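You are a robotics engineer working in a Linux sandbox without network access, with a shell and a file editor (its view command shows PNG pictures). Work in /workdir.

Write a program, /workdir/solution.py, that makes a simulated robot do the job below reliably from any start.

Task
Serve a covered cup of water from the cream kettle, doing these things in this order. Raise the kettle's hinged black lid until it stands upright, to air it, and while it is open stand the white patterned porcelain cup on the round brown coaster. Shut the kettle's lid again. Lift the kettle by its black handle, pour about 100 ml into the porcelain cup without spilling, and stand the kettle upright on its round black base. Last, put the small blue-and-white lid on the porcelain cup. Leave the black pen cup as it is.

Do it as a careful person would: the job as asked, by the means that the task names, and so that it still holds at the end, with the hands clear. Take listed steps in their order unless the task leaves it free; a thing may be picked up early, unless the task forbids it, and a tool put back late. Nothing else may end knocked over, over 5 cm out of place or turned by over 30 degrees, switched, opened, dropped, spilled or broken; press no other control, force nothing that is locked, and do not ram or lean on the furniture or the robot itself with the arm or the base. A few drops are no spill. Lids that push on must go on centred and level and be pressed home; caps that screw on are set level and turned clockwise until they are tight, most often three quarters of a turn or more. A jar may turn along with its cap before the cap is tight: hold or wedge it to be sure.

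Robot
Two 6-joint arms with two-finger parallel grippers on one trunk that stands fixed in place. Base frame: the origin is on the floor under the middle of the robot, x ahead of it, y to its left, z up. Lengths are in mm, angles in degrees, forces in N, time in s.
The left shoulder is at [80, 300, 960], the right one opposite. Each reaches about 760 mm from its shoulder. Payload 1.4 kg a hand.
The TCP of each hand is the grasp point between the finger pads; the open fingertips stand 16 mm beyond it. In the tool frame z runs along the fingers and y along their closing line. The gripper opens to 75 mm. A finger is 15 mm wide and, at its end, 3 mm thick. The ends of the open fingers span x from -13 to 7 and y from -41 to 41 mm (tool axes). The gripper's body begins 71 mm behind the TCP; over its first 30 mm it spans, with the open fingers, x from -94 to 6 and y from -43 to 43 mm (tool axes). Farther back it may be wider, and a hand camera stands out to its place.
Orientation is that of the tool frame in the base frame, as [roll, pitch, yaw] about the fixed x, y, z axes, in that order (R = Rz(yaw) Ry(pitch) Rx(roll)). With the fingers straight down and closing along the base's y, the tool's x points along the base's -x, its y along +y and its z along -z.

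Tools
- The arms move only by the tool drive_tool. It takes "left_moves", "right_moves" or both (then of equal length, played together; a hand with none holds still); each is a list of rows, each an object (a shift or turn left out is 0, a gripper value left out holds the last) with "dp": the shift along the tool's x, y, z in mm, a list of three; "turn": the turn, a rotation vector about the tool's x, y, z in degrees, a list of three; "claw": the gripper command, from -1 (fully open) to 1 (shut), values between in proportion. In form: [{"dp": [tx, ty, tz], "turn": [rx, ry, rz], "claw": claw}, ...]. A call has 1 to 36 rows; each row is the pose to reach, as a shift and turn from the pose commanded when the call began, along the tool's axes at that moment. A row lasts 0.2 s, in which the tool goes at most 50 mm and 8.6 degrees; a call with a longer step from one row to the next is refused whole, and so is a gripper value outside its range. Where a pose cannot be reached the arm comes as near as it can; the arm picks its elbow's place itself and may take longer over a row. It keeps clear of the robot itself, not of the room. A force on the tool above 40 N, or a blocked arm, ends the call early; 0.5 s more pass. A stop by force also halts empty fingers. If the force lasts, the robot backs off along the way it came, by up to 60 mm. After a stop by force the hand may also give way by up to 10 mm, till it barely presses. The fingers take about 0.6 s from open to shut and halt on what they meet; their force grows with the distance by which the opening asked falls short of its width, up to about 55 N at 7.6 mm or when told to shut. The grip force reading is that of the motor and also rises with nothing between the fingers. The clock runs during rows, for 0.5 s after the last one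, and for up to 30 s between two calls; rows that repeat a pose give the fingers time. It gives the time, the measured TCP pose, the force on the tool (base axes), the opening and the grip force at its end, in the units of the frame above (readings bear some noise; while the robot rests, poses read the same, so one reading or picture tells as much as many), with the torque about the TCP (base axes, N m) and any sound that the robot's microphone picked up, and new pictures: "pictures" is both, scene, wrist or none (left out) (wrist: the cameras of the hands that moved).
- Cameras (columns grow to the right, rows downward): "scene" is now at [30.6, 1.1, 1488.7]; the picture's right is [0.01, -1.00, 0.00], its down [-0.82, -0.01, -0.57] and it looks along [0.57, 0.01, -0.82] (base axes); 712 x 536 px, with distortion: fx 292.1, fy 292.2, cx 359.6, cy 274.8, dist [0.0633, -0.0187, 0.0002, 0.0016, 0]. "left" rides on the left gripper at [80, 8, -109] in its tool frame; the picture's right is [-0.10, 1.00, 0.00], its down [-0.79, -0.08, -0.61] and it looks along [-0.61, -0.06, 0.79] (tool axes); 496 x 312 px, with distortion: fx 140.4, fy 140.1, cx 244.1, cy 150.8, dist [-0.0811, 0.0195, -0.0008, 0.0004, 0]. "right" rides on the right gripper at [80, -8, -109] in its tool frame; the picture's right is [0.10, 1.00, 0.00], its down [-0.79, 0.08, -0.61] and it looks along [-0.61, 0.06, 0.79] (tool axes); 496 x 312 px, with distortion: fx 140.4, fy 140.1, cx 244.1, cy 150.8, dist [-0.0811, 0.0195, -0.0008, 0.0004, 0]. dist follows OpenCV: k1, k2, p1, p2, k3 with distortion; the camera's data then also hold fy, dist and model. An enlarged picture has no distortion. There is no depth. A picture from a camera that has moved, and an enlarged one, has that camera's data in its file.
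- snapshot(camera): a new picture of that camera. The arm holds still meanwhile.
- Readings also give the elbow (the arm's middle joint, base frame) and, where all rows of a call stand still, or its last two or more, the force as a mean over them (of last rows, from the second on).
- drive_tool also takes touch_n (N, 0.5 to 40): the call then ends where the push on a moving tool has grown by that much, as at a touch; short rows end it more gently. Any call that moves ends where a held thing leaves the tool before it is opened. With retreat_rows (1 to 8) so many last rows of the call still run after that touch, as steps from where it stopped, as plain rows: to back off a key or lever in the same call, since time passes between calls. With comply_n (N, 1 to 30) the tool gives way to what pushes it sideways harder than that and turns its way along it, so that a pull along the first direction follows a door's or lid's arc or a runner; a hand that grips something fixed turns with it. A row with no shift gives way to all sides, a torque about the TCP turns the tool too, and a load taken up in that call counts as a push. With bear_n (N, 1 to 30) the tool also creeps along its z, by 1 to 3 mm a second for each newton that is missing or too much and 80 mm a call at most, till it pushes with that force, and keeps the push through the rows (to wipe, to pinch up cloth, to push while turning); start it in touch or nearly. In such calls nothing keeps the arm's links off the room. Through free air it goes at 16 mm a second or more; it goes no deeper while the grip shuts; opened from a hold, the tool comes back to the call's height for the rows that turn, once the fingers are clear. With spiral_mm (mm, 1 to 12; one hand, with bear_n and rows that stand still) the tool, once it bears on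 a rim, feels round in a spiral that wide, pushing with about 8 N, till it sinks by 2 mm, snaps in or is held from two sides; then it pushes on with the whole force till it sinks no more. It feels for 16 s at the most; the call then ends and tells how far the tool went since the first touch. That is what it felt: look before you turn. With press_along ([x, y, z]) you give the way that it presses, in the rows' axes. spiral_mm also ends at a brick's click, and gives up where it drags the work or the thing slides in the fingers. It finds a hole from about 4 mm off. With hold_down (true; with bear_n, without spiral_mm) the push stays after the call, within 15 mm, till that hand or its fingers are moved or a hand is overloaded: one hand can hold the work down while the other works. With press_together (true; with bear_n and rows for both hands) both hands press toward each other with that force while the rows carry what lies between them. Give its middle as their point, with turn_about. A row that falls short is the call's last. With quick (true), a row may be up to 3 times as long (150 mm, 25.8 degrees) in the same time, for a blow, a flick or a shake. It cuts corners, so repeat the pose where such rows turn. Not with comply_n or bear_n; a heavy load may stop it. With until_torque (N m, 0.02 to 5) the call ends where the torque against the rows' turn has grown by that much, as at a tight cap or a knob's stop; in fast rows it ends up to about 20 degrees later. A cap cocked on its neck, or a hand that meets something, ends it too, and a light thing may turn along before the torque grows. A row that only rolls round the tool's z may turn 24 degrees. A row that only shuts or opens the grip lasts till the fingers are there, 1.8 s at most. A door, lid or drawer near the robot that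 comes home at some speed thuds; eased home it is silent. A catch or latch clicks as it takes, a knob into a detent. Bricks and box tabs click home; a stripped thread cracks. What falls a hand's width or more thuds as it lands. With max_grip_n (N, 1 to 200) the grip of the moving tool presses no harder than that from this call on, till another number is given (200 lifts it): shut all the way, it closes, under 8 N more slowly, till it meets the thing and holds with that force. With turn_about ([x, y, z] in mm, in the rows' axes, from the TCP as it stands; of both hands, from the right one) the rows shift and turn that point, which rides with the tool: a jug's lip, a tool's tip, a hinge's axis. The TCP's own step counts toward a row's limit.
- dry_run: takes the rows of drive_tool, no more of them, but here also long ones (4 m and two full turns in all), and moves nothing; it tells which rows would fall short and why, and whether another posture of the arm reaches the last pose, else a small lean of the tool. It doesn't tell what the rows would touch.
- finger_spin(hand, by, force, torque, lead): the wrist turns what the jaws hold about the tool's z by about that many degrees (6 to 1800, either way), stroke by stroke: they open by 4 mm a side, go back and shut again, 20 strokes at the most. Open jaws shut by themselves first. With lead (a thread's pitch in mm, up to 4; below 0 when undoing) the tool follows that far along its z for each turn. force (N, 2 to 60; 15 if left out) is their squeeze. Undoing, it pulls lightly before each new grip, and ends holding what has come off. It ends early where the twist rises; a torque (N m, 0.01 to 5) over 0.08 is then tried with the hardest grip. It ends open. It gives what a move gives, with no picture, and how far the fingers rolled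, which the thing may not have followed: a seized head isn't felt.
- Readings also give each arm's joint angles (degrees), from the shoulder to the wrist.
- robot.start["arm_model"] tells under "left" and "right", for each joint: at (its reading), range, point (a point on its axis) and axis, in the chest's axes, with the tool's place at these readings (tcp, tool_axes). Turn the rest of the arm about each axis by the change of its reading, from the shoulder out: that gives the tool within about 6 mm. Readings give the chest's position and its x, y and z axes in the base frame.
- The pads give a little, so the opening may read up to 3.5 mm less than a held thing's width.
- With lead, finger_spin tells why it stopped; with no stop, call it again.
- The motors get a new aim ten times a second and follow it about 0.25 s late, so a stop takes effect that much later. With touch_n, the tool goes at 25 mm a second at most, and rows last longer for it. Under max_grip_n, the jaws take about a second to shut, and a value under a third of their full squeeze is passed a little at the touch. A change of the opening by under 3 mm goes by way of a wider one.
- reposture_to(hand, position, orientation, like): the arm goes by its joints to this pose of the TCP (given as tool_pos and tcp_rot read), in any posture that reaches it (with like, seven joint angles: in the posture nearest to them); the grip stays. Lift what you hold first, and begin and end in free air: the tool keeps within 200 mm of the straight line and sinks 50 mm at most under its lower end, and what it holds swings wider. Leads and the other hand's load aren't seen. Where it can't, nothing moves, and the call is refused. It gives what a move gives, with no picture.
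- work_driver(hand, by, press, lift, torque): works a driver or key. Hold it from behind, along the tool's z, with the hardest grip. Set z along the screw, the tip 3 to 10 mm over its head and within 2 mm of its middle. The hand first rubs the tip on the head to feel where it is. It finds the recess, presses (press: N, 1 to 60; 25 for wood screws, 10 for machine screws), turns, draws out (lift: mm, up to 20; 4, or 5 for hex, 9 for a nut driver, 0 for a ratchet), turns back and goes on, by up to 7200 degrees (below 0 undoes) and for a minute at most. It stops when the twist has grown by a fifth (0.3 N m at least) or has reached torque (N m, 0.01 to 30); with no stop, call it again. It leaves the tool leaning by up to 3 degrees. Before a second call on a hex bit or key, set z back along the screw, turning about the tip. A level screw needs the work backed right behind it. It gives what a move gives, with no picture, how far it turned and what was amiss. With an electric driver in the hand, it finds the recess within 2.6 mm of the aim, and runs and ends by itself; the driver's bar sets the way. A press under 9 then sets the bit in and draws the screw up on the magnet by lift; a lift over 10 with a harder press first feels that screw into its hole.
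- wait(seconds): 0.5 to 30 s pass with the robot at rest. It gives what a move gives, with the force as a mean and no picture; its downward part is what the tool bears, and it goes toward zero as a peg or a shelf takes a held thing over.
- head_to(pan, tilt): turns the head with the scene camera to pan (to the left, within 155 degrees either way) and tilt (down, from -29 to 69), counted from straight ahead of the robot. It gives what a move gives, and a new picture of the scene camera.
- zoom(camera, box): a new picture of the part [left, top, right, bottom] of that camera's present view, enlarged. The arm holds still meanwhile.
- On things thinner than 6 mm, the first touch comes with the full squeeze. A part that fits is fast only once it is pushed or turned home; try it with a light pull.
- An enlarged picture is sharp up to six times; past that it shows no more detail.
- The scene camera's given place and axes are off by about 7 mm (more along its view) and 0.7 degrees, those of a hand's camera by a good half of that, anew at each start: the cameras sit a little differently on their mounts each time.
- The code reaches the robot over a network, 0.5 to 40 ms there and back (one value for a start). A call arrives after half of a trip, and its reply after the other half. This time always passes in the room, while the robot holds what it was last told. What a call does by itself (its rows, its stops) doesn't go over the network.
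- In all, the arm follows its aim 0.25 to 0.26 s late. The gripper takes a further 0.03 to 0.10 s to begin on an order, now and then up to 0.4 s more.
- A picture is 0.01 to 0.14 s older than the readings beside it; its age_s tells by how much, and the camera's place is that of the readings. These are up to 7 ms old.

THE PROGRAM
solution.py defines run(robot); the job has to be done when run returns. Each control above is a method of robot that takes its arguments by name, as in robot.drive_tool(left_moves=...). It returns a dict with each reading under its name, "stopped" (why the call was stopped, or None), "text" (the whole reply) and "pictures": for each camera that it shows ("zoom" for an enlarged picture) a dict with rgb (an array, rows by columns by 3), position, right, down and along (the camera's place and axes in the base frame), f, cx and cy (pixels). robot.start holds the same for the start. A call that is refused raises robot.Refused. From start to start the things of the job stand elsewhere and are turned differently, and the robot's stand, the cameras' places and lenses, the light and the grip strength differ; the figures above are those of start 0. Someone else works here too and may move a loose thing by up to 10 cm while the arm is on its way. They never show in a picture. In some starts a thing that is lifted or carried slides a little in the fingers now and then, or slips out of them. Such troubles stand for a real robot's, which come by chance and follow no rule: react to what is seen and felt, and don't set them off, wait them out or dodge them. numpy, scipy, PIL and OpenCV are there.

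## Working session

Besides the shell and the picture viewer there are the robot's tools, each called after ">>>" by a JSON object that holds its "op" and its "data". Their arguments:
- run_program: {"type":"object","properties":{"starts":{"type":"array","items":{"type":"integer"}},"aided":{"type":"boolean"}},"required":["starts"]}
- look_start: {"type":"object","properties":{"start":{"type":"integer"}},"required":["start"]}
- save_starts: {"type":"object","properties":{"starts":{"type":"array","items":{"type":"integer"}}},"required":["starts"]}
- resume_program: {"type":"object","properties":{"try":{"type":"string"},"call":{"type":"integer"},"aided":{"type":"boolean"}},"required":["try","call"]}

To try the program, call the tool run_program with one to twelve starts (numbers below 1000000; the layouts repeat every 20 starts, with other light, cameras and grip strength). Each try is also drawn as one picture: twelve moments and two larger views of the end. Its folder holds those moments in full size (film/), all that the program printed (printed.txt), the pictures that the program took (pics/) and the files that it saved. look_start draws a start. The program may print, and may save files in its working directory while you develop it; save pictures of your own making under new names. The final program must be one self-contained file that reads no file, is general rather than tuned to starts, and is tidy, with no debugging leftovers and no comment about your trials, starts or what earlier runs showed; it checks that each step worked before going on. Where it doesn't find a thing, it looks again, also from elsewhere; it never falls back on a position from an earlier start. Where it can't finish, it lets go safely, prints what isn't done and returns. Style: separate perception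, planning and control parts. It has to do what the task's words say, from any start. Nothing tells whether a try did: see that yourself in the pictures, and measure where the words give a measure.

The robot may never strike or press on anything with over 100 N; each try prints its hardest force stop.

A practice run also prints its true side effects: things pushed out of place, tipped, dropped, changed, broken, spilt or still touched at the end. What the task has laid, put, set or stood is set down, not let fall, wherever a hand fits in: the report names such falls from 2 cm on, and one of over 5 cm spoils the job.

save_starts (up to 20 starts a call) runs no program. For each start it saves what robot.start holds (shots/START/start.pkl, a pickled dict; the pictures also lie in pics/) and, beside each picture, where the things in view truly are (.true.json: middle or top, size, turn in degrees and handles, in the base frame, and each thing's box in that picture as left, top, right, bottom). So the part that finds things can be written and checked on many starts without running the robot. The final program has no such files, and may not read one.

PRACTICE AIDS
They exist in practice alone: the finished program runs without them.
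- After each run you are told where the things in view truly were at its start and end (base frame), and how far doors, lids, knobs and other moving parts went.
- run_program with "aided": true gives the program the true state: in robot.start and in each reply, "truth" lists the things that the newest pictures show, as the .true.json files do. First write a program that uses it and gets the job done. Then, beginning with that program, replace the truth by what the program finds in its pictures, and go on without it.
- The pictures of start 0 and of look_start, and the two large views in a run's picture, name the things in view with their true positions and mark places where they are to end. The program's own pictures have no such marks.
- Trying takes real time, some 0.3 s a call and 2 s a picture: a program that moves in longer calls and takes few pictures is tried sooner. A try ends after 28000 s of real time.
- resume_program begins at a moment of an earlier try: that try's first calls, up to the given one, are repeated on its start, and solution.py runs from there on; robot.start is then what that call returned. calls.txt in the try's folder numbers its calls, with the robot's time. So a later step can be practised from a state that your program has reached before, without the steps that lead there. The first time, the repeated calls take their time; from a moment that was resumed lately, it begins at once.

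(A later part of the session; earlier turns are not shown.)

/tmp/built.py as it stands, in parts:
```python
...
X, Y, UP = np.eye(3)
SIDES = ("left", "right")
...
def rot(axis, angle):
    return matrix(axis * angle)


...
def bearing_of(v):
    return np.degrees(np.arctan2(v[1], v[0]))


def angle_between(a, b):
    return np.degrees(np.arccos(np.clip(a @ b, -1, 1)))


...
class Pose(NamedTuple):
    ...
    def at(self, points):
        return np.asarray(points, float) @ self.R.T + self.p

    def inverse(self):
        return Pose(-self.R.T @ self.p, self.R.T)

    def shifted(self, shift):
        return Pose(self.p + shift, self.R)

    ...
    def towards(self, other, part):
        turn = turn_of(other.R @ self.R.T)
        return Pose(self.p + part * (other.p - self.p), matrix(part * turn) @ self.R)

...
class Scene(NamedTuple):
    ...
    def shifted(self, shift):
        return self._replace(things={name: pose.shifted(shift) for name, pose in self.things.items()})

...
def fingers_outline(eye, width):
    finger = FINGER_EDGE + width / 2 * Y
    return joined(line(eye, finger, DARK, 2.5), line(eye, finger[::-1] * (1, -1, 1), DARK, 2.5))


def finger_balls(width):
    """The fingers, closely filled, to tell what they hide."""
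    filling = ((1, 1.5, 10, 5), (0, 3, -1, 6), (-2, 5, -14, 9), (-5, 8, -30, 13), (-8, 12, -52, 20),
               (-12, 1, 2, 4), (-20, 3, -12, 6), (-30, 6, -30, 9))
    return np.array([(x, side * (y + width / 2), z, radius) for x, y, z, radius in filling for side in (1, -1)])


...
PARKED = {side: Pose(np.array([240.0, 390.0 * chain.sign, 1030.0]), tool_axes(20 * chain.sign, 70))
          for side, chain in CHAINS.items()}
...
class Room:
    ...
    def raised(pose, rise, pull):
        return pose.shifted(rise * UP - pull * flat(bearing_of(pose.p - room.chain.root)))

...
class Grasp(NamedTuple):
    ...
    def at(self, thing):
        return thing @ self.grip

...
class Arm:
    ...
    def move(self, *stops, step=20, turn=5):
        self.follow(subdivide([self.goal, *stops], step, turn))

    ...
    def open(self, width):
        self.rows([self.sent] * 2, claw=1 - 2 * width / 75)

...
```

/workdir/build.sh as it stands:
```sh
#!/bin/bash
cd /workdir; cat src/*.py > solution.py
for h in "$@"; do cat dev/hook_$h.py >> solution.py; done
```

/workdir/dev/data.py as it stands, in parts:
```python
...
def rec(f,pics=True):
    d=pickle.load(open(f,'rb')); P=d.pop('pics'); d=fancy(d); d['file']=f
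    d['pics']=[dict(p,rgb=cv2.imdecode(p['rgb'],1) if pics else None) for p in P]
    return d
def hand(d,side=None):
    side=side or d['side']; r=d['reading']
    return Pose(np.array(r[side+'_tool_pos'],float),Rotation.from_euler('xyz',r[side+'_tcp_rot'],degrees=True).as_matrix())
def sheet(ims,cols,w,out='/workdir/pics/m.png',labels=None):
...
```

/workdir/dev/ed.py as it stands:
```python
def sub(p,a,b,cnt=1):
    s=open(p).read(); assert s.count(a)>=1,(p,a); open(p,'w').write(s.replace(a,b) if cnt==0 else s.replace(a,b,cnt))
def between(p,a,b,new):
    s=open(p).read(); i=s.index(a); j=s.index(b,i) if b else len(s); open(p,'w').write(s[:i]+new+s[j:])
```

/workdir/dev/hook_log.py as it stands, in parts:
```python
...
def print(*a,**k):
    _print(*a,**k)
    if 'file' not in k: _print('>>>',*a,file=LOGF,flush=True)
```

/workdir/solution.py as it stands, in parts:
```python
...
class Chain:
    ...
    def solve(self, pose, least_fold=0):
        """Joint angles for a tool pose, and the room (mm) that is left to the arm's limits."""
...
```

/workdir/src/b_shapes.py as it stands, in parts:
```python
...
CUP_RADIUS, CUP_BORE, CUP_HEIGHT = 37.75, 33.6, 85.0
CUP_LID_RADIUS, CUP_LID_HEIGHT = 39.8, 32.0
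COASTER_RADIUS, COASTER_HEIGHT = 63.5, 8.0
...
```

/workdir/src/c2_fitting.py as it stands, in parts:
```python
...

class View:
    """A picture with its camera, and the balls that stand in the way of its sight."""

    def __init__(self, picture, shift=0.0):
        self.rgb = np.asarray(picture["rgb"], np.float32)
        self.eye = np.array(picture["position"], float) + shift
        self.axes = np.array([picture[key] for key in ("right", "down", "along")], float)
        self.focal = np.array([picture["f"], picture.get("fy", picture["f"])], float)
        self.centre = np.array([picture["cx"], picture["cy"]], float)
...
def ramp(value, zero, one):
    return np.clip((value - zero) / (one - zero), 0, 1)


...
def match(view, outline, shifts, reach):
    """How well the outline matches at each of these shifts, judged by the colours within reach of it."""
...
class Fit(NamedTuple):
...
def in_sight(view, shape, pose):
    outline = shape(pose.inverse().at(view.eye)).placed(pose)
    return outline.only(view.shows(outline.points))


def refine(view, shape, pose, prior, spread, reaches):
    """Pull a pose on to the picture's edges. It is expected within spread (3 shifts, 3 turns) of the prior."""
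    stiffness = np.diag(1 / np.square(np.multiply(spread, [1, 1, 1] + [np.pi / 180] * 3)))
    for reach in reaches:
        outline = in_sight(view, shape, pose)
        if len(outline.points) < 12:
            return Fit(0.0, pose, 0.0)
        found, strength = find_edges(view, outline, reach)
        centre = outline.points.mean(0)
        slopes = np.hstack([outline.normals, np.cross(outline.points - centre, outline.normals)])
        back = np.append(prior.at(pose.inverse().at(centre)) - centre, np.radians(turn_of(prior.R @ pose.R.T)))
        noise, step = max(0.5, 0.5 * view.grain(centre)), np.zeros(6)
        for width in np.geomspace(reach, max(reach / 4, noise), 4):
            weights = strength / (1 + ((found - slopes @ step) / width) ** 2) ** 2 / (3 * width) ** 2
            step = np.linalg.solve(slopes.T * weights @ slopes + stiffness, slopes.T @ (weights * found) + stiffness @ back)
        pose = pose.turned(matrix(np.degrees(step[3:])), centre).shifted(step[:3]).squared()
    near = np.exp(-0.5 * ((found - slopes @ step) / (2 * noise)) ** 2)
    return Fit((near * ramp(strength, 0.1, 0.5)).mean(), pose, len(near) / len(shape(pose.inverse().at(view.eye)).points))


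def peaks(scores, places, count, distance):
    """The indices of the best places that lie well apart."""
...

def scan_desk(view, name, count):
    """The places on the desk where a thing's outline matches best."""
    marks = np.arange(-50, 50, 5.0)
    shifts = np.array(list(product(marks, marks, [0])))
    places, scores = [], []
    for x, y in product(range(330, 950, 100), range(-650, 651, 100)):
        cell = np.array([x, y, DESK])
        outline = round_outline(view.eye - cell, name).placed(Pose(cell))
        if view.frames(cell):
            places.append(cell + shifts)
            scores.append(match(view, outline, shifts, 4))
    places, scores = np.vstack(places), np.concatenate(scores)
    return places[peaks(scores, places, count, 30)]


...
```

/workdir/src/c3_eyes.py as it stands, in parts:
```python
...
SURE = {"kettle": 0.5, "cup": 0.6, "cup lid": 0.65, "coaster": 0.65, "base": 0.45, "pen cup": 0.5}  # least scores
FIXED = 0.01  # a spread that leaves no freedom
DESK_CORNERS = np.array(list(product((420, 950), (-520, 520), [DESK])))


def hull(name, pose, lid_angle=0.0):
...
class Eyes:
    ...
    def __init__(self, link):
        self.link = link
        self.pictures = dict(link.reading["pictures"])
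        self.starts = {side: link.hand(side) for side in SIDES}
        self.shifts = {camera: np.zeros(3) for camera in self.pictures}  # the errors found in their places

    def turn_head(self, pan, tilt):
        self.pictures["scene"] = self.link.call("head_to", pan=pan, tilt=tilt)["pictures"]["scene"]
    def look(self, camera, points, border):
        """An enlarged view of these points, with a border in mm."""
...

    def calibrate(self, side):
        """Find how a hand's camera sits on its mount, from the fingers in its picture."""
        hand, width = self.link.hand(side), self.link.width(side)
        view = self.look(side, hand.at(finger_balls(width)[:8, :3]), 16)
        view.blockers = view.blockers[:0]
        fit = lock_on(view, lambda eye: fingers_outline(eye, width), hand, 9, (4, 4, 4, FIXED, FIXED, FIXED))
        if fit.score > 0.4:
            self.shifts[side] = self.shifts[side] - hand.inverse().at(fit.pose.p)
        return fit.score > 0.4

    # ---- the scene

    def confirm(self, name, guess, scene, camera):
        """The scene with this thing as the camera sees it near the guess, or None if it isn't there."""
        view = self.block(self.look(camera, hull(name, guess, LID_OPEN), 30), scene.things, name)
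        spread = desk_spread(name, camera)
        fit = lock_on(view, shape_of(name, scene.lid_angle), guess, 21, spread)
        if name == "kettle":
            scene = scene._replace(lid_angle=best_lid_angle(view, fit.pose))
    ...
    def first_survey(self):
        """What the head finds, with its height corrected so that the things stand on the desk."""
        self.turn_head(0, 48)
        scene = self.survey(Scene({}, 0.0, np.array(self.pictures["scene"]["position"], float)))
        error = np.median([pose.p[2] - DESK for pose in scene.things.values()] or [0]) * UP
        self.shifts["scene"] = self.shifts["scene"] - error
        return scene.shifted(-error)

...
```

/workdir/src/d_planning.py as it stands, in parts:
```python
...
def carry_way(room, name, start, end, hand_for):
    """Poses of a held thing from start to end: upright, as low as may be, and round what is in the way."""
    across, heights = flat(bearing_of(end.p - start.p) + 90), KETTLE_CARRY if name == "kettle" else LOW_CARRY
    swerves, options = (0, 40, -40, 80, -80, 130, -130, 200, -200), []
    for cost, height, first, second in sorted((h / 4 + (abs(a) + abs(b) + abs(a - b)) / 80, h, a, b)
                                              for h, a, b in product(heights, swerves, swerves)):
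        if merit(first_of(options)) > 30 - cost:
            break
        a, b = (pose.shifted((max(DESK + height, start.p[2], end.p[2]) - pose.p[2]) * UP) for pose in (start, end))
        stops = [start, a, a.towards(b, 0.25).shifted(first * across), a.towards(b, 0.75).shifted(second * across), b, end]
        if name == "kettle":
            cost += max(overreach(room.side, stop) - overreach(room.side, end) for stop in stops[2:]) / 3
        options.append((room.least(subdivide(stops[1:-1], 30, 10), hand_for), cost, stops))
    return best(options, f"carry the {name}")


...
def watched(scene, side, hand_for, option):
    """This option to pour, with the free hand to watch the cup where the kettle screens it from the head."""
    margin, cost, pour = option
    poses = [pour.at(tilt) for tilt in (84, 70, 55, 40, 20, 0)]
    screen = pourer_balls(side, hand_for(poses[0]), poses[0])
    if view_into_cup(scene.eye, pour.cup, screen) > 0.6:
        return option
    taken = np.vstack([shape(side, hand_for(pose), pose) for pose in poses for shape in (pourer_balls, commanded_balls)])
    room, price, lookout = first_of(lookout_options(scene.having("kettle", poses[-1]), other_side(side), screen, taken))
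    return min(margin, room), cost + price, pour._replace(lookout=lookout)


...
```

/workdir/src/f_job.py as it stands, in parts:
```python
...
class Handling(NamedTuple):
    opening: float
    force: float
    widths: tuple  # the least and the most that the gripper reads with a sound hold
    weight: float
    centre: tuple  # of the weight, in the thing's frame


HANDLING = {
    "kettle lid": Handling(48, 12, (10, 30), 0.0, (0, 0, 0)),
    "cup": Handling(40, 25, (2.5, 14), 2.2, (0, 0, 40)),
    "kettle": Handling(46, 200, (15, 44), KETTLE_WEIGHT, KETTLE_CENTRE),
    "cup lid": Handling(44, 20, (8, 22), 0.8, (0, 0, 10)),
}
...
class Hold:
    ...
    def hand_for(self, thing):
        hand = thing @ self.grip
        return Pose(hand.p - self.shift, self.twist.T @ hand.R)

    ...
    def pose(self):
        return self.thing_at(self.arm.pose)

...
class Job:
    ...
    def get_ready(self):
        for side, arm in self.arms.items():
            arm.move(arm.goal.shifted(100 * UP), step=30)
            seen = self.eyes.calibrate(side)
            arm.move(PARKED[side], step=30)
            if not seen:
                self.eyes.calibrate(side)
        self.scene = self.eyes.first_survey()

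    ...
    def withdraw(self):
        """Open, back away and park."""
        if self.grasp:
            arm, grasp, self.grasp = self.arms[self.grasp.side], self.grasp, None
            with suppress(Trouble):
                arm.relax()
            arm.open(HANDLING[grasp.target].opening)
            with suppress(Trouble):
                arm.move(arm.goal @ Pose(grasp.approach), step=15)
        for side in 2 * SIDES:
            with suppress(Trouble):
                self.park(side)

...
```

>>> {"op": "resume_program", "data": {"try": "040_start24", "call": 87, "aided": true}}

```text
start 24: the program ran to its end; ended at 91 s after 6 calls; force stops 0; side effects: none; picture: runs/041_start24/film.png
truly, at the start (base frame, mm): kettle lid middle [661.0, 167.0, 979.0], turned to -0.0 degrees (shut 0.0, open 82.0); porcelain cup middle [634.0, -179.0, 823.0], turned -77.0 degrees; coaster middle [550.0, -30.0, 784.0], turned -90.0 degrees; kettle middle [660.0, 139.0, 878.0], turned -90.0 degrees; kettle base top [750.0, -10.0, 797.0], turned 90.0 degrees; cup lid middle [500.0, -150.0, 796.0], turned 4.0 degrees; pen cup middle [565.0, -335.0, 836.0], turned -90.0 degrees; notebook middle [565.0, -385.0, 783.0], turned -90.0 degrees; kettle switch middle [563.0, 115.0, 802.0], turned to -0.0 degrees (shut 0.0, open 14.0); brass windmill middle [685.0, -450.0, 921.0], turned -125.0 degrees; windmill rotor middle [672.0, -441.0, 1011.0], turned to 0.0 degrees (shut 0.0, open 360.0); envelope middle [501.0, 609.0, 790.0], turned -110.0 degrees; envelope middle [500.0, 611.0, 794.0], turned -105.0 degrees; receipt pad middle [498.0, 613.0, 798.0], turned -98.0 degrees; paper stack middle [634.0, 615.0, 784.0], turned -93.0 degrees; tissue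 roll middle [655.0, 662.0, 839.0], turned -90.0 degrees
truly, at the end (base frame, mm): kettle lid middle [662.0, 113.0, 1036.0], turned to 82.0 degrees (shut 0.0, open 82.0); porcelain cup middle [547.0, -16.0, 830.0], turned -66.0 degrees; coaster middle [550.0, -30.0, 784.0], turned -90.0 degrees; kettle middle [660.0, 135.0, 878.0], turned -87.0 degrees; kettle base top [750.0, -10.0, 797.0], turned 90.0 degrees; cup lid middle [500.0, -150.0, 796.0], turned 4.0 degrees; kettle switch middle [565.0, 106.0, 802.0], turned to 0.0 degrees (shut 0.0, open 14.0); kettle base middle [750.0, -10.0, 791.0], turned -90.0 degrees; pen cup middle [565.0, -335.0, 836.0], turned -90.0 degrees; notebook middle [565.0, -385.0, 783.0], turned -90.0 degrees; windmill rotor middle [672.0, -441.0, 1011.0], turned to 0.0 degrees (shut 0.0, open 360.0); brass windmill middle [685.0, -450.0, 921.0], turned -125.0 degrees; receipt pad middle [498.0, 613.0, 798.0], turned -98.0 degrees; envelope middle [500.0, 611.0, 794.0], turned -105.0 degrees; envelope middle [501.0, 609.0, 790.0], turned -110.0 degrees; envelope middle [905.0, -249.0, 786.0], turned 7.0 degrees
truly, parts that move: kettle lid turns from 0 (shut) to 82 (open) degrees: -0 at the start, -0 to 82 on the way, 82 at the end; kettle switch turns from 0 (shut) to 14 (open) degrees: -0 at the start, -0 to -0 on the way, 0 at the end; windmill rotor turns from 0 (shut) to 360 (open) degrees: 0 at the start, 0 to 0 on the way, 0 at the end; right top desk drawer slides from 0 (shut) to 360 (open) mm: 0 at the start, 0 to 0 on the way, 0 at the end
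start ([551.0, -27.0, 831.0], 0) [563.6, -52.2, 878.4] 6.3
open ([547.0, -16.0, 830.0], 0) [566.1, -54.7, 879.0] 40.3
back ([547.0, -16.0, 830.0], 0) [561.5, -56.5, 885.5] 40.3
back ([547.0, -16.0, 830.0], 0) [556.6, -58.4, 904.6] 40.3
back ([547.0, -16.0, 830.0], 0) [550.6, -61.1, 917.9] 40.3
back ([547.0, -16.0, 830.0], 0) [544.9, -63.9, 933.8] 40.3
```

```bash
cd /workdir; ls runs/041_start24/pics; python - <<'EOF'
exec(open('/workdir/dev/data.py').read())
fs=sorted(glob.glob('/workdir/runs/041_start24/pics/*right.png'))[-6:-3]
ims=[cv2.resize(cv2.imread(f)[40:280,130:370,::-1],None,fx=2,fy=2,interpolation=cv2.INTER_CUBIC) for f in fs]
sheet(ims,3,480,labels=[f[-14:] for f in fs])
EOF
```

```text
103_right.json
103_right.png
103_scene.json
103_scene.png
104_right.json
104_right.png
104_scene.json
104_scene.png
105_right.json
105_right.png
105_scene.json
105_scene.png
106_right.json
106_right.png
106_scene.json
106_scene.png
107_right.json
107_right.png
107_scene.json
107_scene.png
108_right.json
108_right.png
108_scene.json
108_scene.png
```

View /workdir/pics/m.png

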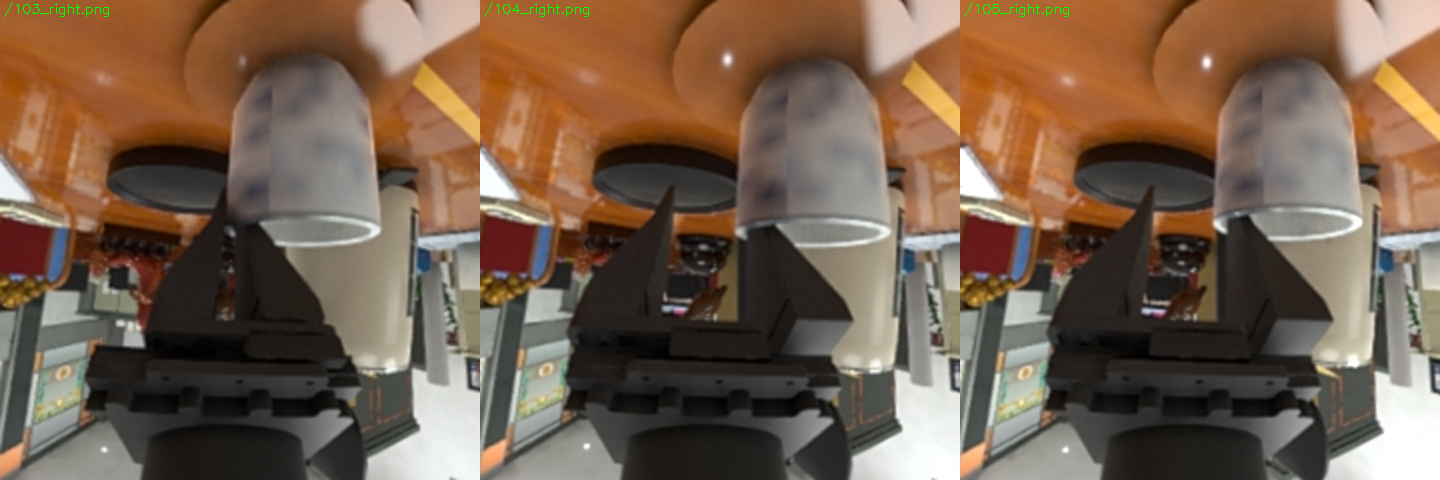

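```bash
cd /workdir; cat > dev/lidend.py <<'EOF'
exec(open('/workdir/dev/data.py').read())
for run in sorted(glob.glob('/workdir/runs/%s'%sys.argv[1])):
    fs=sorted(glob.glob(run+'/d*.pkl'))
    if not fs: continue
    idx=[i for i,f in enumerate(fs) if 'close_up' in f and rec(f,False)['args'][1]=='cup' and 'others' in rec(f,False)['kw']]
    if not idx: continue
    a=rec(fs[idx[-1]],False); e=rec(fs[-1],False)
    h=hand(a,a['args'][0]); c=a['truth']['cup'].p
    R=rot(UP,bearing_of(h.R[:,2])); T=e['truth']
    print(run[-11:],a['args'][0][0],len(idx),'pitch %.0f'%np.degrees(np.arcsin(-h.R[2,2])),'hover',(a['truth']['cup lid'].p-c)@R,'tilt',a['truth']['cup lid tilt'],'end',(T['cup lid'].p-T['cup'].p)@R,T['cup lid tilt'],'cup moved',(T['cup'].p-c)@R,'kettle',T['kettle'].p-T['base'].p,'%.1f'%angle_between(T['kettle'].R[:,2],UP),T.get('angle'))
EOF
python dev/lidend.py '0[34][049]_start*'
```

```text
/034_start0 r 2 pitch 55 hover [  0.9  -0.5 102.5] tilt 0 end [ 1.8  1.3 85.5] 0 cup moved [0. 0. 0.] kettle [-1.5 -1.7 15.9] 0.3 -0.0
034_start10 r 2 pitch 54 hover [-3.7  1.6 97.5] tilt 1 end [ 0.8  1.8 85.5] 0 cup moved [0. 0. 0.] kettle [-1.  -1.6 15.9] 0.2 -0.0
034_start14 r 2 pitch 51 hover [ -0.5   1.3 103.5] tilt 0 end [-0.4 -0.9 85.5] 0 cup moved [0. 0. 0.] kettle [-2.6  1.2 15.9] 0.2 -0.0
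034_start15 r 2 pitch 70 hover [  1.4   1.7 103.5] tilt 0 end [ 0.7 -1.2 85.5] 0 cup moved [0. 0. 0.] kettle [-2.4  0.4 15.9] 0.3 -0.0
034_start16 r 2 pitch 57 hover [ -0.4  -0.9 101.5] tilt 0 end [ 2.6  1.2 85.5] 0 cup moved [ 0.9 -0.4  0. ] kettle [-2.5  0.4 16. ] 0.3 -0.0
034_start17 r 2 pitch 44 hover [  0.    0.  102.5] tilt 0 end [ 1.4  0.3 85.5] 0 cup moved [0. 0. 0.] kettle [-3.1 -4.  16. ] 0.3 -0.0
/034_start2 r 2 pitch 67 hover [ -0.3   2.2 101.5] tilt 1 end [ 0.7  1.9 85.5] 0 cup moved [0. 0. 0.] kettle [-1.9 -2.6 15.9] 0.2 -0.0
/034_start8 l 2 pitch 67 hover [  1.    0.3 102.5] tilt 0 end [ 0.7  1.2 85.5] 0 cup moved [ 0.3 -1.   0. ] kettle [-6.1 -1.  16. ] 0.3 -0.0
/034_start9 r 2 pitch 53 hover [  1.3   0.6 102.5] tilt 0 end [ 2.2  0.2 85.5] 0 cup moved [0. 0. 0.] kettle [-5.7 -0.4 15.8] 0.3 -0.0
039_start23 l 2 pitch 53 hover [  0.3  -1.  102.5] tilt 0 end [ 0.   0.  85.5] 0 cup moved [0. 0. 0.] kettle [-0.5  0.5 16. ] 0.2 -0.0
039_start27 l 2 pitch 46 hover [  0.    0.  104.5] tilt 0 end [ 1.9  0.6 85.5] 0 cup moved [0. 0. 0.] kettle [-3.8  2.  15.9] 0.2 -0.0
039_start28 l 2 pitch 67 hover [  2.    0.4 104.5] tilt 0 end [ 0.8  1.2 85.5] 0 cup moved [0. 0. 0.] kettle [-4.1 -3.9 15.9] 0.2 -0.0
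039_start32 r 2 pitch 66 hover [ -1.    0.2 101.5] tilt 1 end [ 1.2  0.8 85.5] 0 cup moved [0. 0. 0.] kettle [ 0.9  2.3 15.9] 0.2 -0.0
040_start21 r 2 pitch 58 hover [  2.7   2.4 103.5] tilt 0 end [ 1.7 -1.5 85.5] 0 cup moved [0. 0. 0.] kettle [-3.   2.3 15.9] 0.4 -0.0
040_start24 r 2 pitch 41 hover [  0.5   0.9 101.5] tilt 1 end [ 0.5  0.9 85.5] 0 cup moved [0.5 0.9 0. ] kettle [-5.2  0.4 15.8] 0.3 -0.0
040_start25 r 2 pitch 53 hover [  0.    0.  102.5] tilt 0 end [ 0.5  0.9 85.5] 0 cup moved [0. 0. 0.] kettle [-1.3 -1.4 15.8] 0.3 -0.0
040_start35 r 2 pitch 70 hover [  1.2   0.8 101.5] tilt 0 end [ 0.   0.  85.5] 0 cup moved [ 1.  -0.2  0. ] kettle [-0.6  0.8 15.9] 0.3 -0.0
040_start38 r 2 pitch 47 hover [  0.    0.  101.5] tilt 1 end [ 0.4  0.9 85.5] 0 cup moved [0. 0. 0.] kettle [-3.9 -0.6 16. ] 0.1 -0.0
040_start39 r 2 pitch 59 hover [  0.    2.2 102.5] tilt 0 end [ 1.3  0.4 85.5] 0 cup moved [0. 0. 0.] kettle [ 0.1  1.  15.9] 0.1 -0.0
040_start47 l 2 pitch 47 hover [  0.3  -1.  104.5] tilt 0 end [ 3.2 -0.1 85.5] 0 cup moved [0. 0. 0.] kettle [-5.1 -0.2 15.8] 0.3 -0.0
040_start48 l 2 pitch 68 hover [  1.1  -0.8 103.5] tilt 0 end [ 0.8  1.1 85.5] 0 cup moved [0. 0. 0.] kettle [-6.  -0.8 15.9] 0.2 -0.0
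040_start52 r 2 pitch 66 hover [  0.4   2.  102.5] tilt 1 end [ 0.   0.  85.5] 0 cup moved [0. 0. 0.] kettle [-4.   1.5 16. ] 0.3 -0.0
```

```bash
cd /workdir; cat > /tmp/e.py <<'EOF'
exec(open('/workdir/dev/ed.py').read())
E='src/c3_eyes.py'; F='src/f_job.py'; C='src/c2_fitting.py'
between(E,'    def calibrate(self, side):','    # ---- the scene','''    def calibrate(self, side):
        """Find how a hand's camera sits on its mount from the fingers in its picture; tell whether they fit well."""
        hand, width = self.link.hand(side), self.link.width(side)
        view = self.look(side, hand.at(finger_balls(width)[:8, :3]), 18)
        view.blockers = view.blockers[:0]
        fit = fit_fingers(view, hand, width)
        if fit.score > self.finger_scores[side]:
            self.finger_scores[side] = fit.score
            self.shifts[side] = self.shifts[side] - hand.inverse().at(fit.pose.p)
        return fit.score > 0.8

''')
sub(E,'''  # the errors found in their places
''','''  # the errors found in their places
        self.finger_scores = dict.fromkeys(SIDES, 0.4)  # that a new calibration has to beat
''')
sub(C,'''def scan_desk(view''','''def fit_fingers(view, hand, width):
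    """Where the picture has the hand that carries its camera."""
    def shape(eye):
        return fingers_outline(eye, width)

    shifts = np.array(list(product(np.arange(-14, 15, 2.0), repeat=3)))
    scores = match(view, in_sight(view, shape, hand), shifts, 1.5)
    fits = [refine(view, shape, hand.shifted(shifts[k]), hand, (8, 8, 8, FIXED, FIXED, FIXED), (2.5, 2, 1.5, 1.5))
            for k in peaks(scores, shifts, 4, 4)]
    return max(fits, key=lambda fit: fit.score)


def scan_desk(view''')
sub(E,'''FIXED = 0.01  # a spread that leaves no freedom
''','')
sub(C,'''class View:''','''FIXED = 0.01  # a spread that leaves no freedom


class View:''')
between(F,'''            arm.move(arm.goal.shifted(100 * UP), step=30)''','''        self.scene = self.eyes.first_survey()''','''            raised, sure = arm.goal.shifted(100 * UP), False
            for stop in (raised, raised.towards(PARKED[side], 0.5), PARKED[side]):
                arm.move(stop, step=30)
                sure = sure or self.eyes.calibrate(side)
''')
sub(F,'''    opening: float
    force: float''','''    opening: float
    release: float  # the opening to let go with; a finger that rests on the thing drags it along
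    force: float''')
sub(F,'Handling(48, 12','Handling(48, 48, 12'); sub(F,'Handling(40, 25','Handling(40, 22, 25'); sub(F,'Handling(46, 200','Handling(46, 46, 200'); sub(F,'Handling(44, 20','Handling(44, 32, 20')
sub(F,'arm.open(HANDLING[grasp.target].opening)','arm.open(max(arm.width, HANDLING[grasp.target].release))')
EOF
python /tmp/e.py; ./build.sh log; python -c "import solution" ; rm -f log.txt
```

```text
(no output)
```

>>> {"op": "run_program", "data": {"starts": [34,24], "aided": true}}

```text
start 34: the program ran to its end; ended at 347 s after 417 calls; force stops 0; side effects: none; picture: runs/042_start34/film.png
truly, at the start (base frame, mm): kettle lid middle [711.0, 67.0, 979.0], turned to -0.0 degrees (shut 0.0, open 82.0); porcelain cup middle [765.0, -258.0, 823.0], turned 174.0 degrees; coaster middle [528.0, -121.0, 784.0], turned -142.0 degrees; kettle middle [710.0, 39.0, 878.0], turned -90.0 degrees; kettle base top [800.0, -110.0, 797.0], turned 90.0 degrees; cup lid middle [575.0, -276.0, 796.0], turned 7.0 degrees; pen cup middle [615.0, -435.0, 836.0], turned -90.0 degrees; receipt pad middle [548.0, 513.0, 798.0], turned -98.0 degrees; envelope middle [550.0, 511.0, 794.0], turned -105.0 degrees; envelope middle [551.0, 509.0, 790.0], turned -110.0 degrees; notebook middle [615.0, -485.0, 783.0], turned -90.0 degrees; kettle switch middle [613.0, 15.0, 802.0], turned to -0.0 degrees (shut 0.0, open 14.0); paper stack middle [684.0, 515.0, 784.0], turned -93.0 degrees; tissue roll middle [705.0, 562.0, 839.0], turned -90.0 degrees; brass windmill middle [735.0, -550.0, 921.0], turned -125.0 degrees; windmill rotor middle [722.0, -541.0, 1011.0], turned to 0.0 degrees (shut 0.0, open 360.0)
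truly, at the end (base frame, mm): kettle lid middle [797.0, -113.0, 995.0], turned to -0.0 degrees (shut 0.0, open 82.0); porcelain cup middle [531.0, -119.0, 830.0], turned 179.0 degrees; coaster middle [528.0, -121.0, 784.0], turned -142.0 degrees; kettle middle [786.0, -139.0, 894.0], turned -111.0 degrees; cup lid middle [533.0, -118.0, 889.0], turned 25.0 degrees; receipt pad middle [548.0, 513.0, 798.0], turned -98.0 degrees; envelope middle [550.0, 511.0, 794.0], turned -105.0 degrees; envelope middle [551.0, 509.0, 790.0], turned -110.0 degrees; pen cup middle [615.0, -435.0, 836.0], turned -90.0 degrees
truly, parts that move: kettle lid turns from 0 (shut) to 82 (open) degrees: -0 at the start, -0 to 82 on the way, -0 at the end; kettle switch turns from 0 (shut) to 14 (open) degrees: -0 at the start, -0 to -0 on the way, 0 at the end; windmill rotor turns from 0 (shut) to 360 (open) degrees: 0 at the start, 0 to 0 on the way, 0 at the end; right shallow desk drawer slides from 0 (shut) to 360 (open) mm: 0 at the start, 0 to 0 on the way, 0 at the end; remote cooler key slides from 0 (shut) to 3 (open) mm: -0 at the start, -0 to -0 on the way, -0 at the end; right top desk drawer slides from 0 (shut) to 360 (open) mm: 0 at the start, 0 to 0 on the way, 0 at the end
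Done: the covered cup holds about 104 ml.

start 24: the program ran to its end; ended at 353 s after 417 calls; force stops 0; side effects: none; picture: runs/042_start24/film.png
truly, at the start (base frame, mm): kettle lid middle [661.0, 167.0, 979.0], turned to -0.0 degrees (shut 0.0, open 82.0); porcelain cup middle [634.0, -179.0, 823.0], turned -77.0 degrees; coaster middle [550.0, -30.0, 784.0], turned -90.0 degrees; kettle middle [660.0, 139.0, 878.0], turned -90.0 degrees; kettle base top [750.0, -10.0, 797.0], turned 90.0 degrees; cup lid middle [500.0, -150.0, 796.0], turned 4.0 degrees; pen cup middle [565.0, -335.0, 836.0], turned -90.0 degrees; notebook middle [565.0, -385.0, 783.0], turned -90.0 degrees; kettle switch middle [563.0, 115.0, 802.0], turned to -0.0 degrees (shut 0.0, open 14.0); brass windmill middle [685.0, -450.0, 921.0], turned -125.0 degrees; windmill rotor middle [672.0, -441.0, 1011.0], turned to 0.0 degrees (shut 0.0, open 360.0); envelope middle [501.0, 609.0, 790.0], turned -110.0 degrees; envelope middle [500.0, 611.0, 794.0], turned -105.0 degrees; receipt pad middle [498.0, 613.0, 798.0], turned -98.0 degrees; paper stack middle [634.0, 615.0, 784.0], turned -93.0 degrees; tissue roll middle [655.0, 662.0, 839.0], turned -90.0 degrees
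truly, at the end (base frame, mm): kettle lid middle [745.0, -14.0, 995.0], turned to -0.0 degrees (shut 0.0, open 82.0); porcelain cup middle [552.0, -27.0, 830.0], turned -58.0 degrees; coaster middle [550.0, -30.0, 784.0], turned -90.0 degrees; kettle middle [745.0, -42.0, 894.0], turned -90.0 degrees; cup lid middle [552.0, -24.0, 889.0], turned 17.0 degrees; pen cup middle [565.0, -335.0, 836.0], turned -90.0 degrees; notebook middle [565.0, -385.0, 783.0], turned -90.0 degrees; receipt pad middle [498.0, 613.0, 798.0], turned -98.0 degrees; envelope middle [500.0, 611.0, 794.0], turned -105.0 degrees; envelope middle [501.0, 609.0, 790.0], turned -110.0 degrees; windmill rotor middle [672.0, -441.0, 1011.0], turned to 0.0 degrees (shut 0.0, open 360.0)
truly, parts that move: kettle lid turns from 0 (shut) to 82 (open) degrees: -0 at the start, -0 to 82 on the way, -0 at the end; kettle switch turns from 0 (shut) to 14 (open) degrees: -0 at the start, -0 to -0 on the way, 0 at the end; windmill rotor turns from 0 (shut) to 360 (open) degrees: 0 at the start, 0 to 0 on the way, 0 at the end; right top desk drawer slides from 0 (shut) to 360 (open) mm: 0 at the start, 0 to 0 on the way, 0 at the end; remote cooler key slides from 0 (shut) to 3 (open) mm: -0 at the start, -0 to -0 on the way, -0 at the end; remote warmer key slides from 0 (shut) to 3 (open) mm: -0 at the start, -0 to -0 on the way, -0 at the end; right shallow desk drawer slides from 0 (shut) to 360 (open) mm: 0 at the start, 0 to 0 on the way, 0 at the end
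While trying to put the lid on the cup: the cup lid has been moved.
Done: the covered cup holds about 103 ml.
```

```bash
cd /workdir; sed -n 120,200p src/a_geometry.py; cat dev/water.sh; ./build.sh; awk 'length>120{print FILENAME": "FNR": "length}' solution.py; python - <<'EOF'
import re,ast,collections
s=open('/workdir/solution.py').read(); t=ast.parse(s)
names=[]
for n in ast.walk(t):
    if isinstance(n,(ast.FunctionDef,ast.ClassDef)): names.append(n.name)
for n in t.body+[b for c in t.body if isinstance(c,ast.ClassDef) for b in c.body]:
    if isinstance(n,ast.Assign):
        names+=[x.id for tg in n.targets for x in ast.walk(tg) if isinstance(x,ast.Name)]
    if isinstance(n,(ast.Import,ast.ImportFrom)): names+=[a.asname or a.name for a in n.names]
c=collections.Counter(re.findall(r'\w+',s))
print([n for n in set(names) if c[n]<2]); print(len(s.splitlines()))
# unused locals / args
for f in ast.walk(t):
    if isinstance(f,ast.FunctionDef):
        st={x.id for x in ast.walk(f) if isinstance(x,ast.Name) and isinstance(x.ctx,ast.Store)}|{a.arg for a in f.args.args}
        ld={x.id for x in ast.walk(f) if isinstance(x,ast.Name) and isinstance(x.ctx,ast.Load)}
        u=st-ld-{'_','self'}
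        if u: print(f.name,u)
EOF
```

```text
        way += [a.towards(b, (i + 1) / count) for i in range(count)]
    return way


def tool_axes(heading, pitch, roll=0.0):
    """Fingers along a heading and pitched down; with no roll they close level, camera below."""
    return rot(UP, heading) @ rot(Y, pitch + 90) @ rot(UP, roll)


class Chain:
    """Kinematics of one arm: azimuth, shoulder, elbow, wrist pitch, wrist yaw, roll."""

    UPPER, FORE, LINK, HAND, OFFSET, NECK, BEND = 264.0, 252.2, 74.0, 166.3, 44.0, 20.0, 13.8
    LOW = np.array([-148, -88, 2, -88, -88, -118.0])
    HIGH = np.array([148, 118, 175, 88, 88, 118.0])
    STIFFNESS = np.radians([80, 80, 80, 10, 10, 10])  # N m per degree

    def __init__(self, side):
        self.sign = 1 if side == "left" else -1
        self.root = np.array([60.0, 300.0 * self.sign, 960.0])

    def solve(self, pose, least_fold=0):
        """Joint angles for a tool pose, and the room (mm) that is left to the arm's limits."""
        x, z = pose.R[:, 0], pose.R[:, 2]
        wrist = pose.p - self.OFFSET * x - self.HAND * z - self.root
        azimuth = bearing_of(wrist)
        out = flat(azimuth)
        link = np.degrees(np.arctan2(z @ out, z[2])) % 360
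        a, b = wrist @ out - self.NECK - self.LINK * sin(link), wrist[2] - self.LINK * cos(link)
        span = np.hypot(a, b)
        fold = (span ** 2 - self.UPPER ** 2 - self.FORE ** 2) / (2 * self.UPPER * self.FORE)
        fold = np.degrees(np.arccos(np.clip(fold, -1, cos(least_fold))))
        lean = np.arctan2(self.FORE * sin(fold), self.UPPER + self.FORE * cos(fold))
        shoulder, elbow = np.degrees(np.arctan2(a, b) - lean), fold + self.BEND
        plain = cos(link) * out - sin(link) * UP
        roll = np.degrees(np.arctan2(-pose.R[:, 1] @ plain, x @ plain))
        yaw = 90 - angle_between(z, flat(azimuth + 90))
        q = np.array([azimuth, shoulder, elbow, link - shoulder - elbow, yaw, roll])
        return q, min(self.UPPER + self.FORE - span, 2 * (q - self.LOW).min(), 2 * (self.HIGH - q).min())

    def joints(self, pose):
        return self.solve(pose)[0]

    def room(self, pose):
        return self.solve(pose)[1]

    def nearest(self, pose):
        """The pose, or as near to it as the arm comes without being stretched straight."""
        return self.pose(self.solve(pose, 14)[0])

    def skeleton(self, q):
        """Shoulder, elbow, wrist pitch joint and wrist yaw joint."""
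        out = flat(q[0])
        slopes = np.array([90, q[1], q[1] + q[2] - self.BEND, q[1:4].sum()])[:, None]
        lengths = np.array([self.NECK, self.UPPER, self.FORE, self.LINK])[:, None]
        return self.root + np.cumsum(lengths * (sin(slopes) * out + cos(slopes) * UP), axis=0)

    def pose(self, q):
        R = rot(UP, q[0]) @ rot(Y, q[1:4].sum()) @ rot(X, -q[4]) @ rot(UP, q[5])
        return Pose(self.skeleton(q)[-1] + R @ [self.OFFSET, 0, self.HAND], R)

    def sag(self, q, weight, centre):
        """How far the joints lag their command under a weight whose centre is given in the tool frame."""
        shoulder, elbow, pitch, yaw = self.skeleton(q)
        pose, across = self.pose(q), flat(q[0] + 90)
        axes = np.array([UP, across, across, across, -rot(across, q[1:4].sum()) @ flat(q[0]), pose.R[:, 2]])
        levers = pose.at(centre) - np.array([self.root, shoulder, elbow, pitch, yaw, yaw])
        return weight * np.cross(axes, levers)[:, 2] / 1000 / self.STIFFNESS


CHAINS = {side: Chain(side) for side in SIDES}


for r in runs/$1_*; do echo -n "${r:9} "; grep ' water ' $r/log.txt | awk '{if($8>0||p>0)printf "%s/%.0f ", $7,$8; p=$8; c=$4}END{print c}'; done
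solution.py: 606: 124
solution.py: 609: 122
solution.py: 1007: 123
solution.py: 1197: 121
['run', '__matmul__', 'CUP_LID_RADIUS']
1792
```

```bash
cd /workdir; cat > /tmp/e.py <<'EOF'
exec(open('/workdir/dev/ed.py').read())
E='src/c3_eyes.py'; F='src/f_job.py'; C='src/c2_fitting.py'; D='src/d_planning.py'; B='src/b_shapes.py'
sub(B,'CUP_LID_RADIUS, CUP_LID_HEIGHT = 39.8, 32.0','CUP_LID_HEIGHT = 32.0')
sub(C,'''            step = np.linalg.solve(slopes.T * weights @ slopes + stiffness, slopes.T @ (weights * found) + stiffness @ back)
''','''            pull = slopes.T @ (weights * found) + stiffness @ back
            step = np.linalg.solve(slopes.T * weights @ slopes + stiffness, pull)
''')
sub(C,'''    return Fit((near * ramp(strength, 0.1, 0.5)).mean(), pose, len(near) / len(shape(pose.inverse().at(view.eye)).points))
''','''    whole = shape(pose.inverse().at(view.eye))
    return Fit((near * ramp(strength, 0.1, 0.5)).mean(), pose, len(near) / len(whole.points))
''')
sub(D,'''        stops = [start, a, a.towards(b, 0.25).shifted(first * across), a.towards(b, 0.75).shifted(second * across), b, end]
''','''        bends = [a.towards(b, 0.25).shifted(first * across), a.towards(b, 0.75).shifted(second * across)]
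        stops = [start, a, *bends, b, end]
''')
sub(D,'''    taken = np.vstack([shape(side, hand_for(pose), pose) for pose in poses for shape in (pourer_balls, commanded_balls)])
''','''    taken = np.vstack([shape(side, hand_for(pose), pose)
                       for pose, shape in product(poses, (pourer_balls, commanded_balls))])
''')
EOF
python /tmp/e.py; ./build.sh; awk 'length>120{print FILENAME": "FNR": "length}' solution.py; ./build.sh log; cd /tmp; python /workdir/dev/plantest.py 3 0 | tail -12 | cut -c1-200
```

```text
3 knob l h0 p15 R130 | cup l h-25 p42 R51>l h-18 p42 R101 | z30 | handle l h2 p-0 R52 | over 0>0 | pm17 sw30 | b30 v0.0 | z52 o0 m17 | watch [ 52.9 -81.6 321.6] | stand b40 over 94 | z75 | lid l h-35 
0 knob r h20 p2 R13 | cup r h2 p30 R40>r h25 p30 R115 | z30 | handle r h2 p-0 R56 | over 78>23 | pm32 sw0 | b130 v1.0 | z125 o23 m33 | stand b70 over 94 | z52 | lid r h1 p55 R132>r h25 p55 R93 | z115 
```

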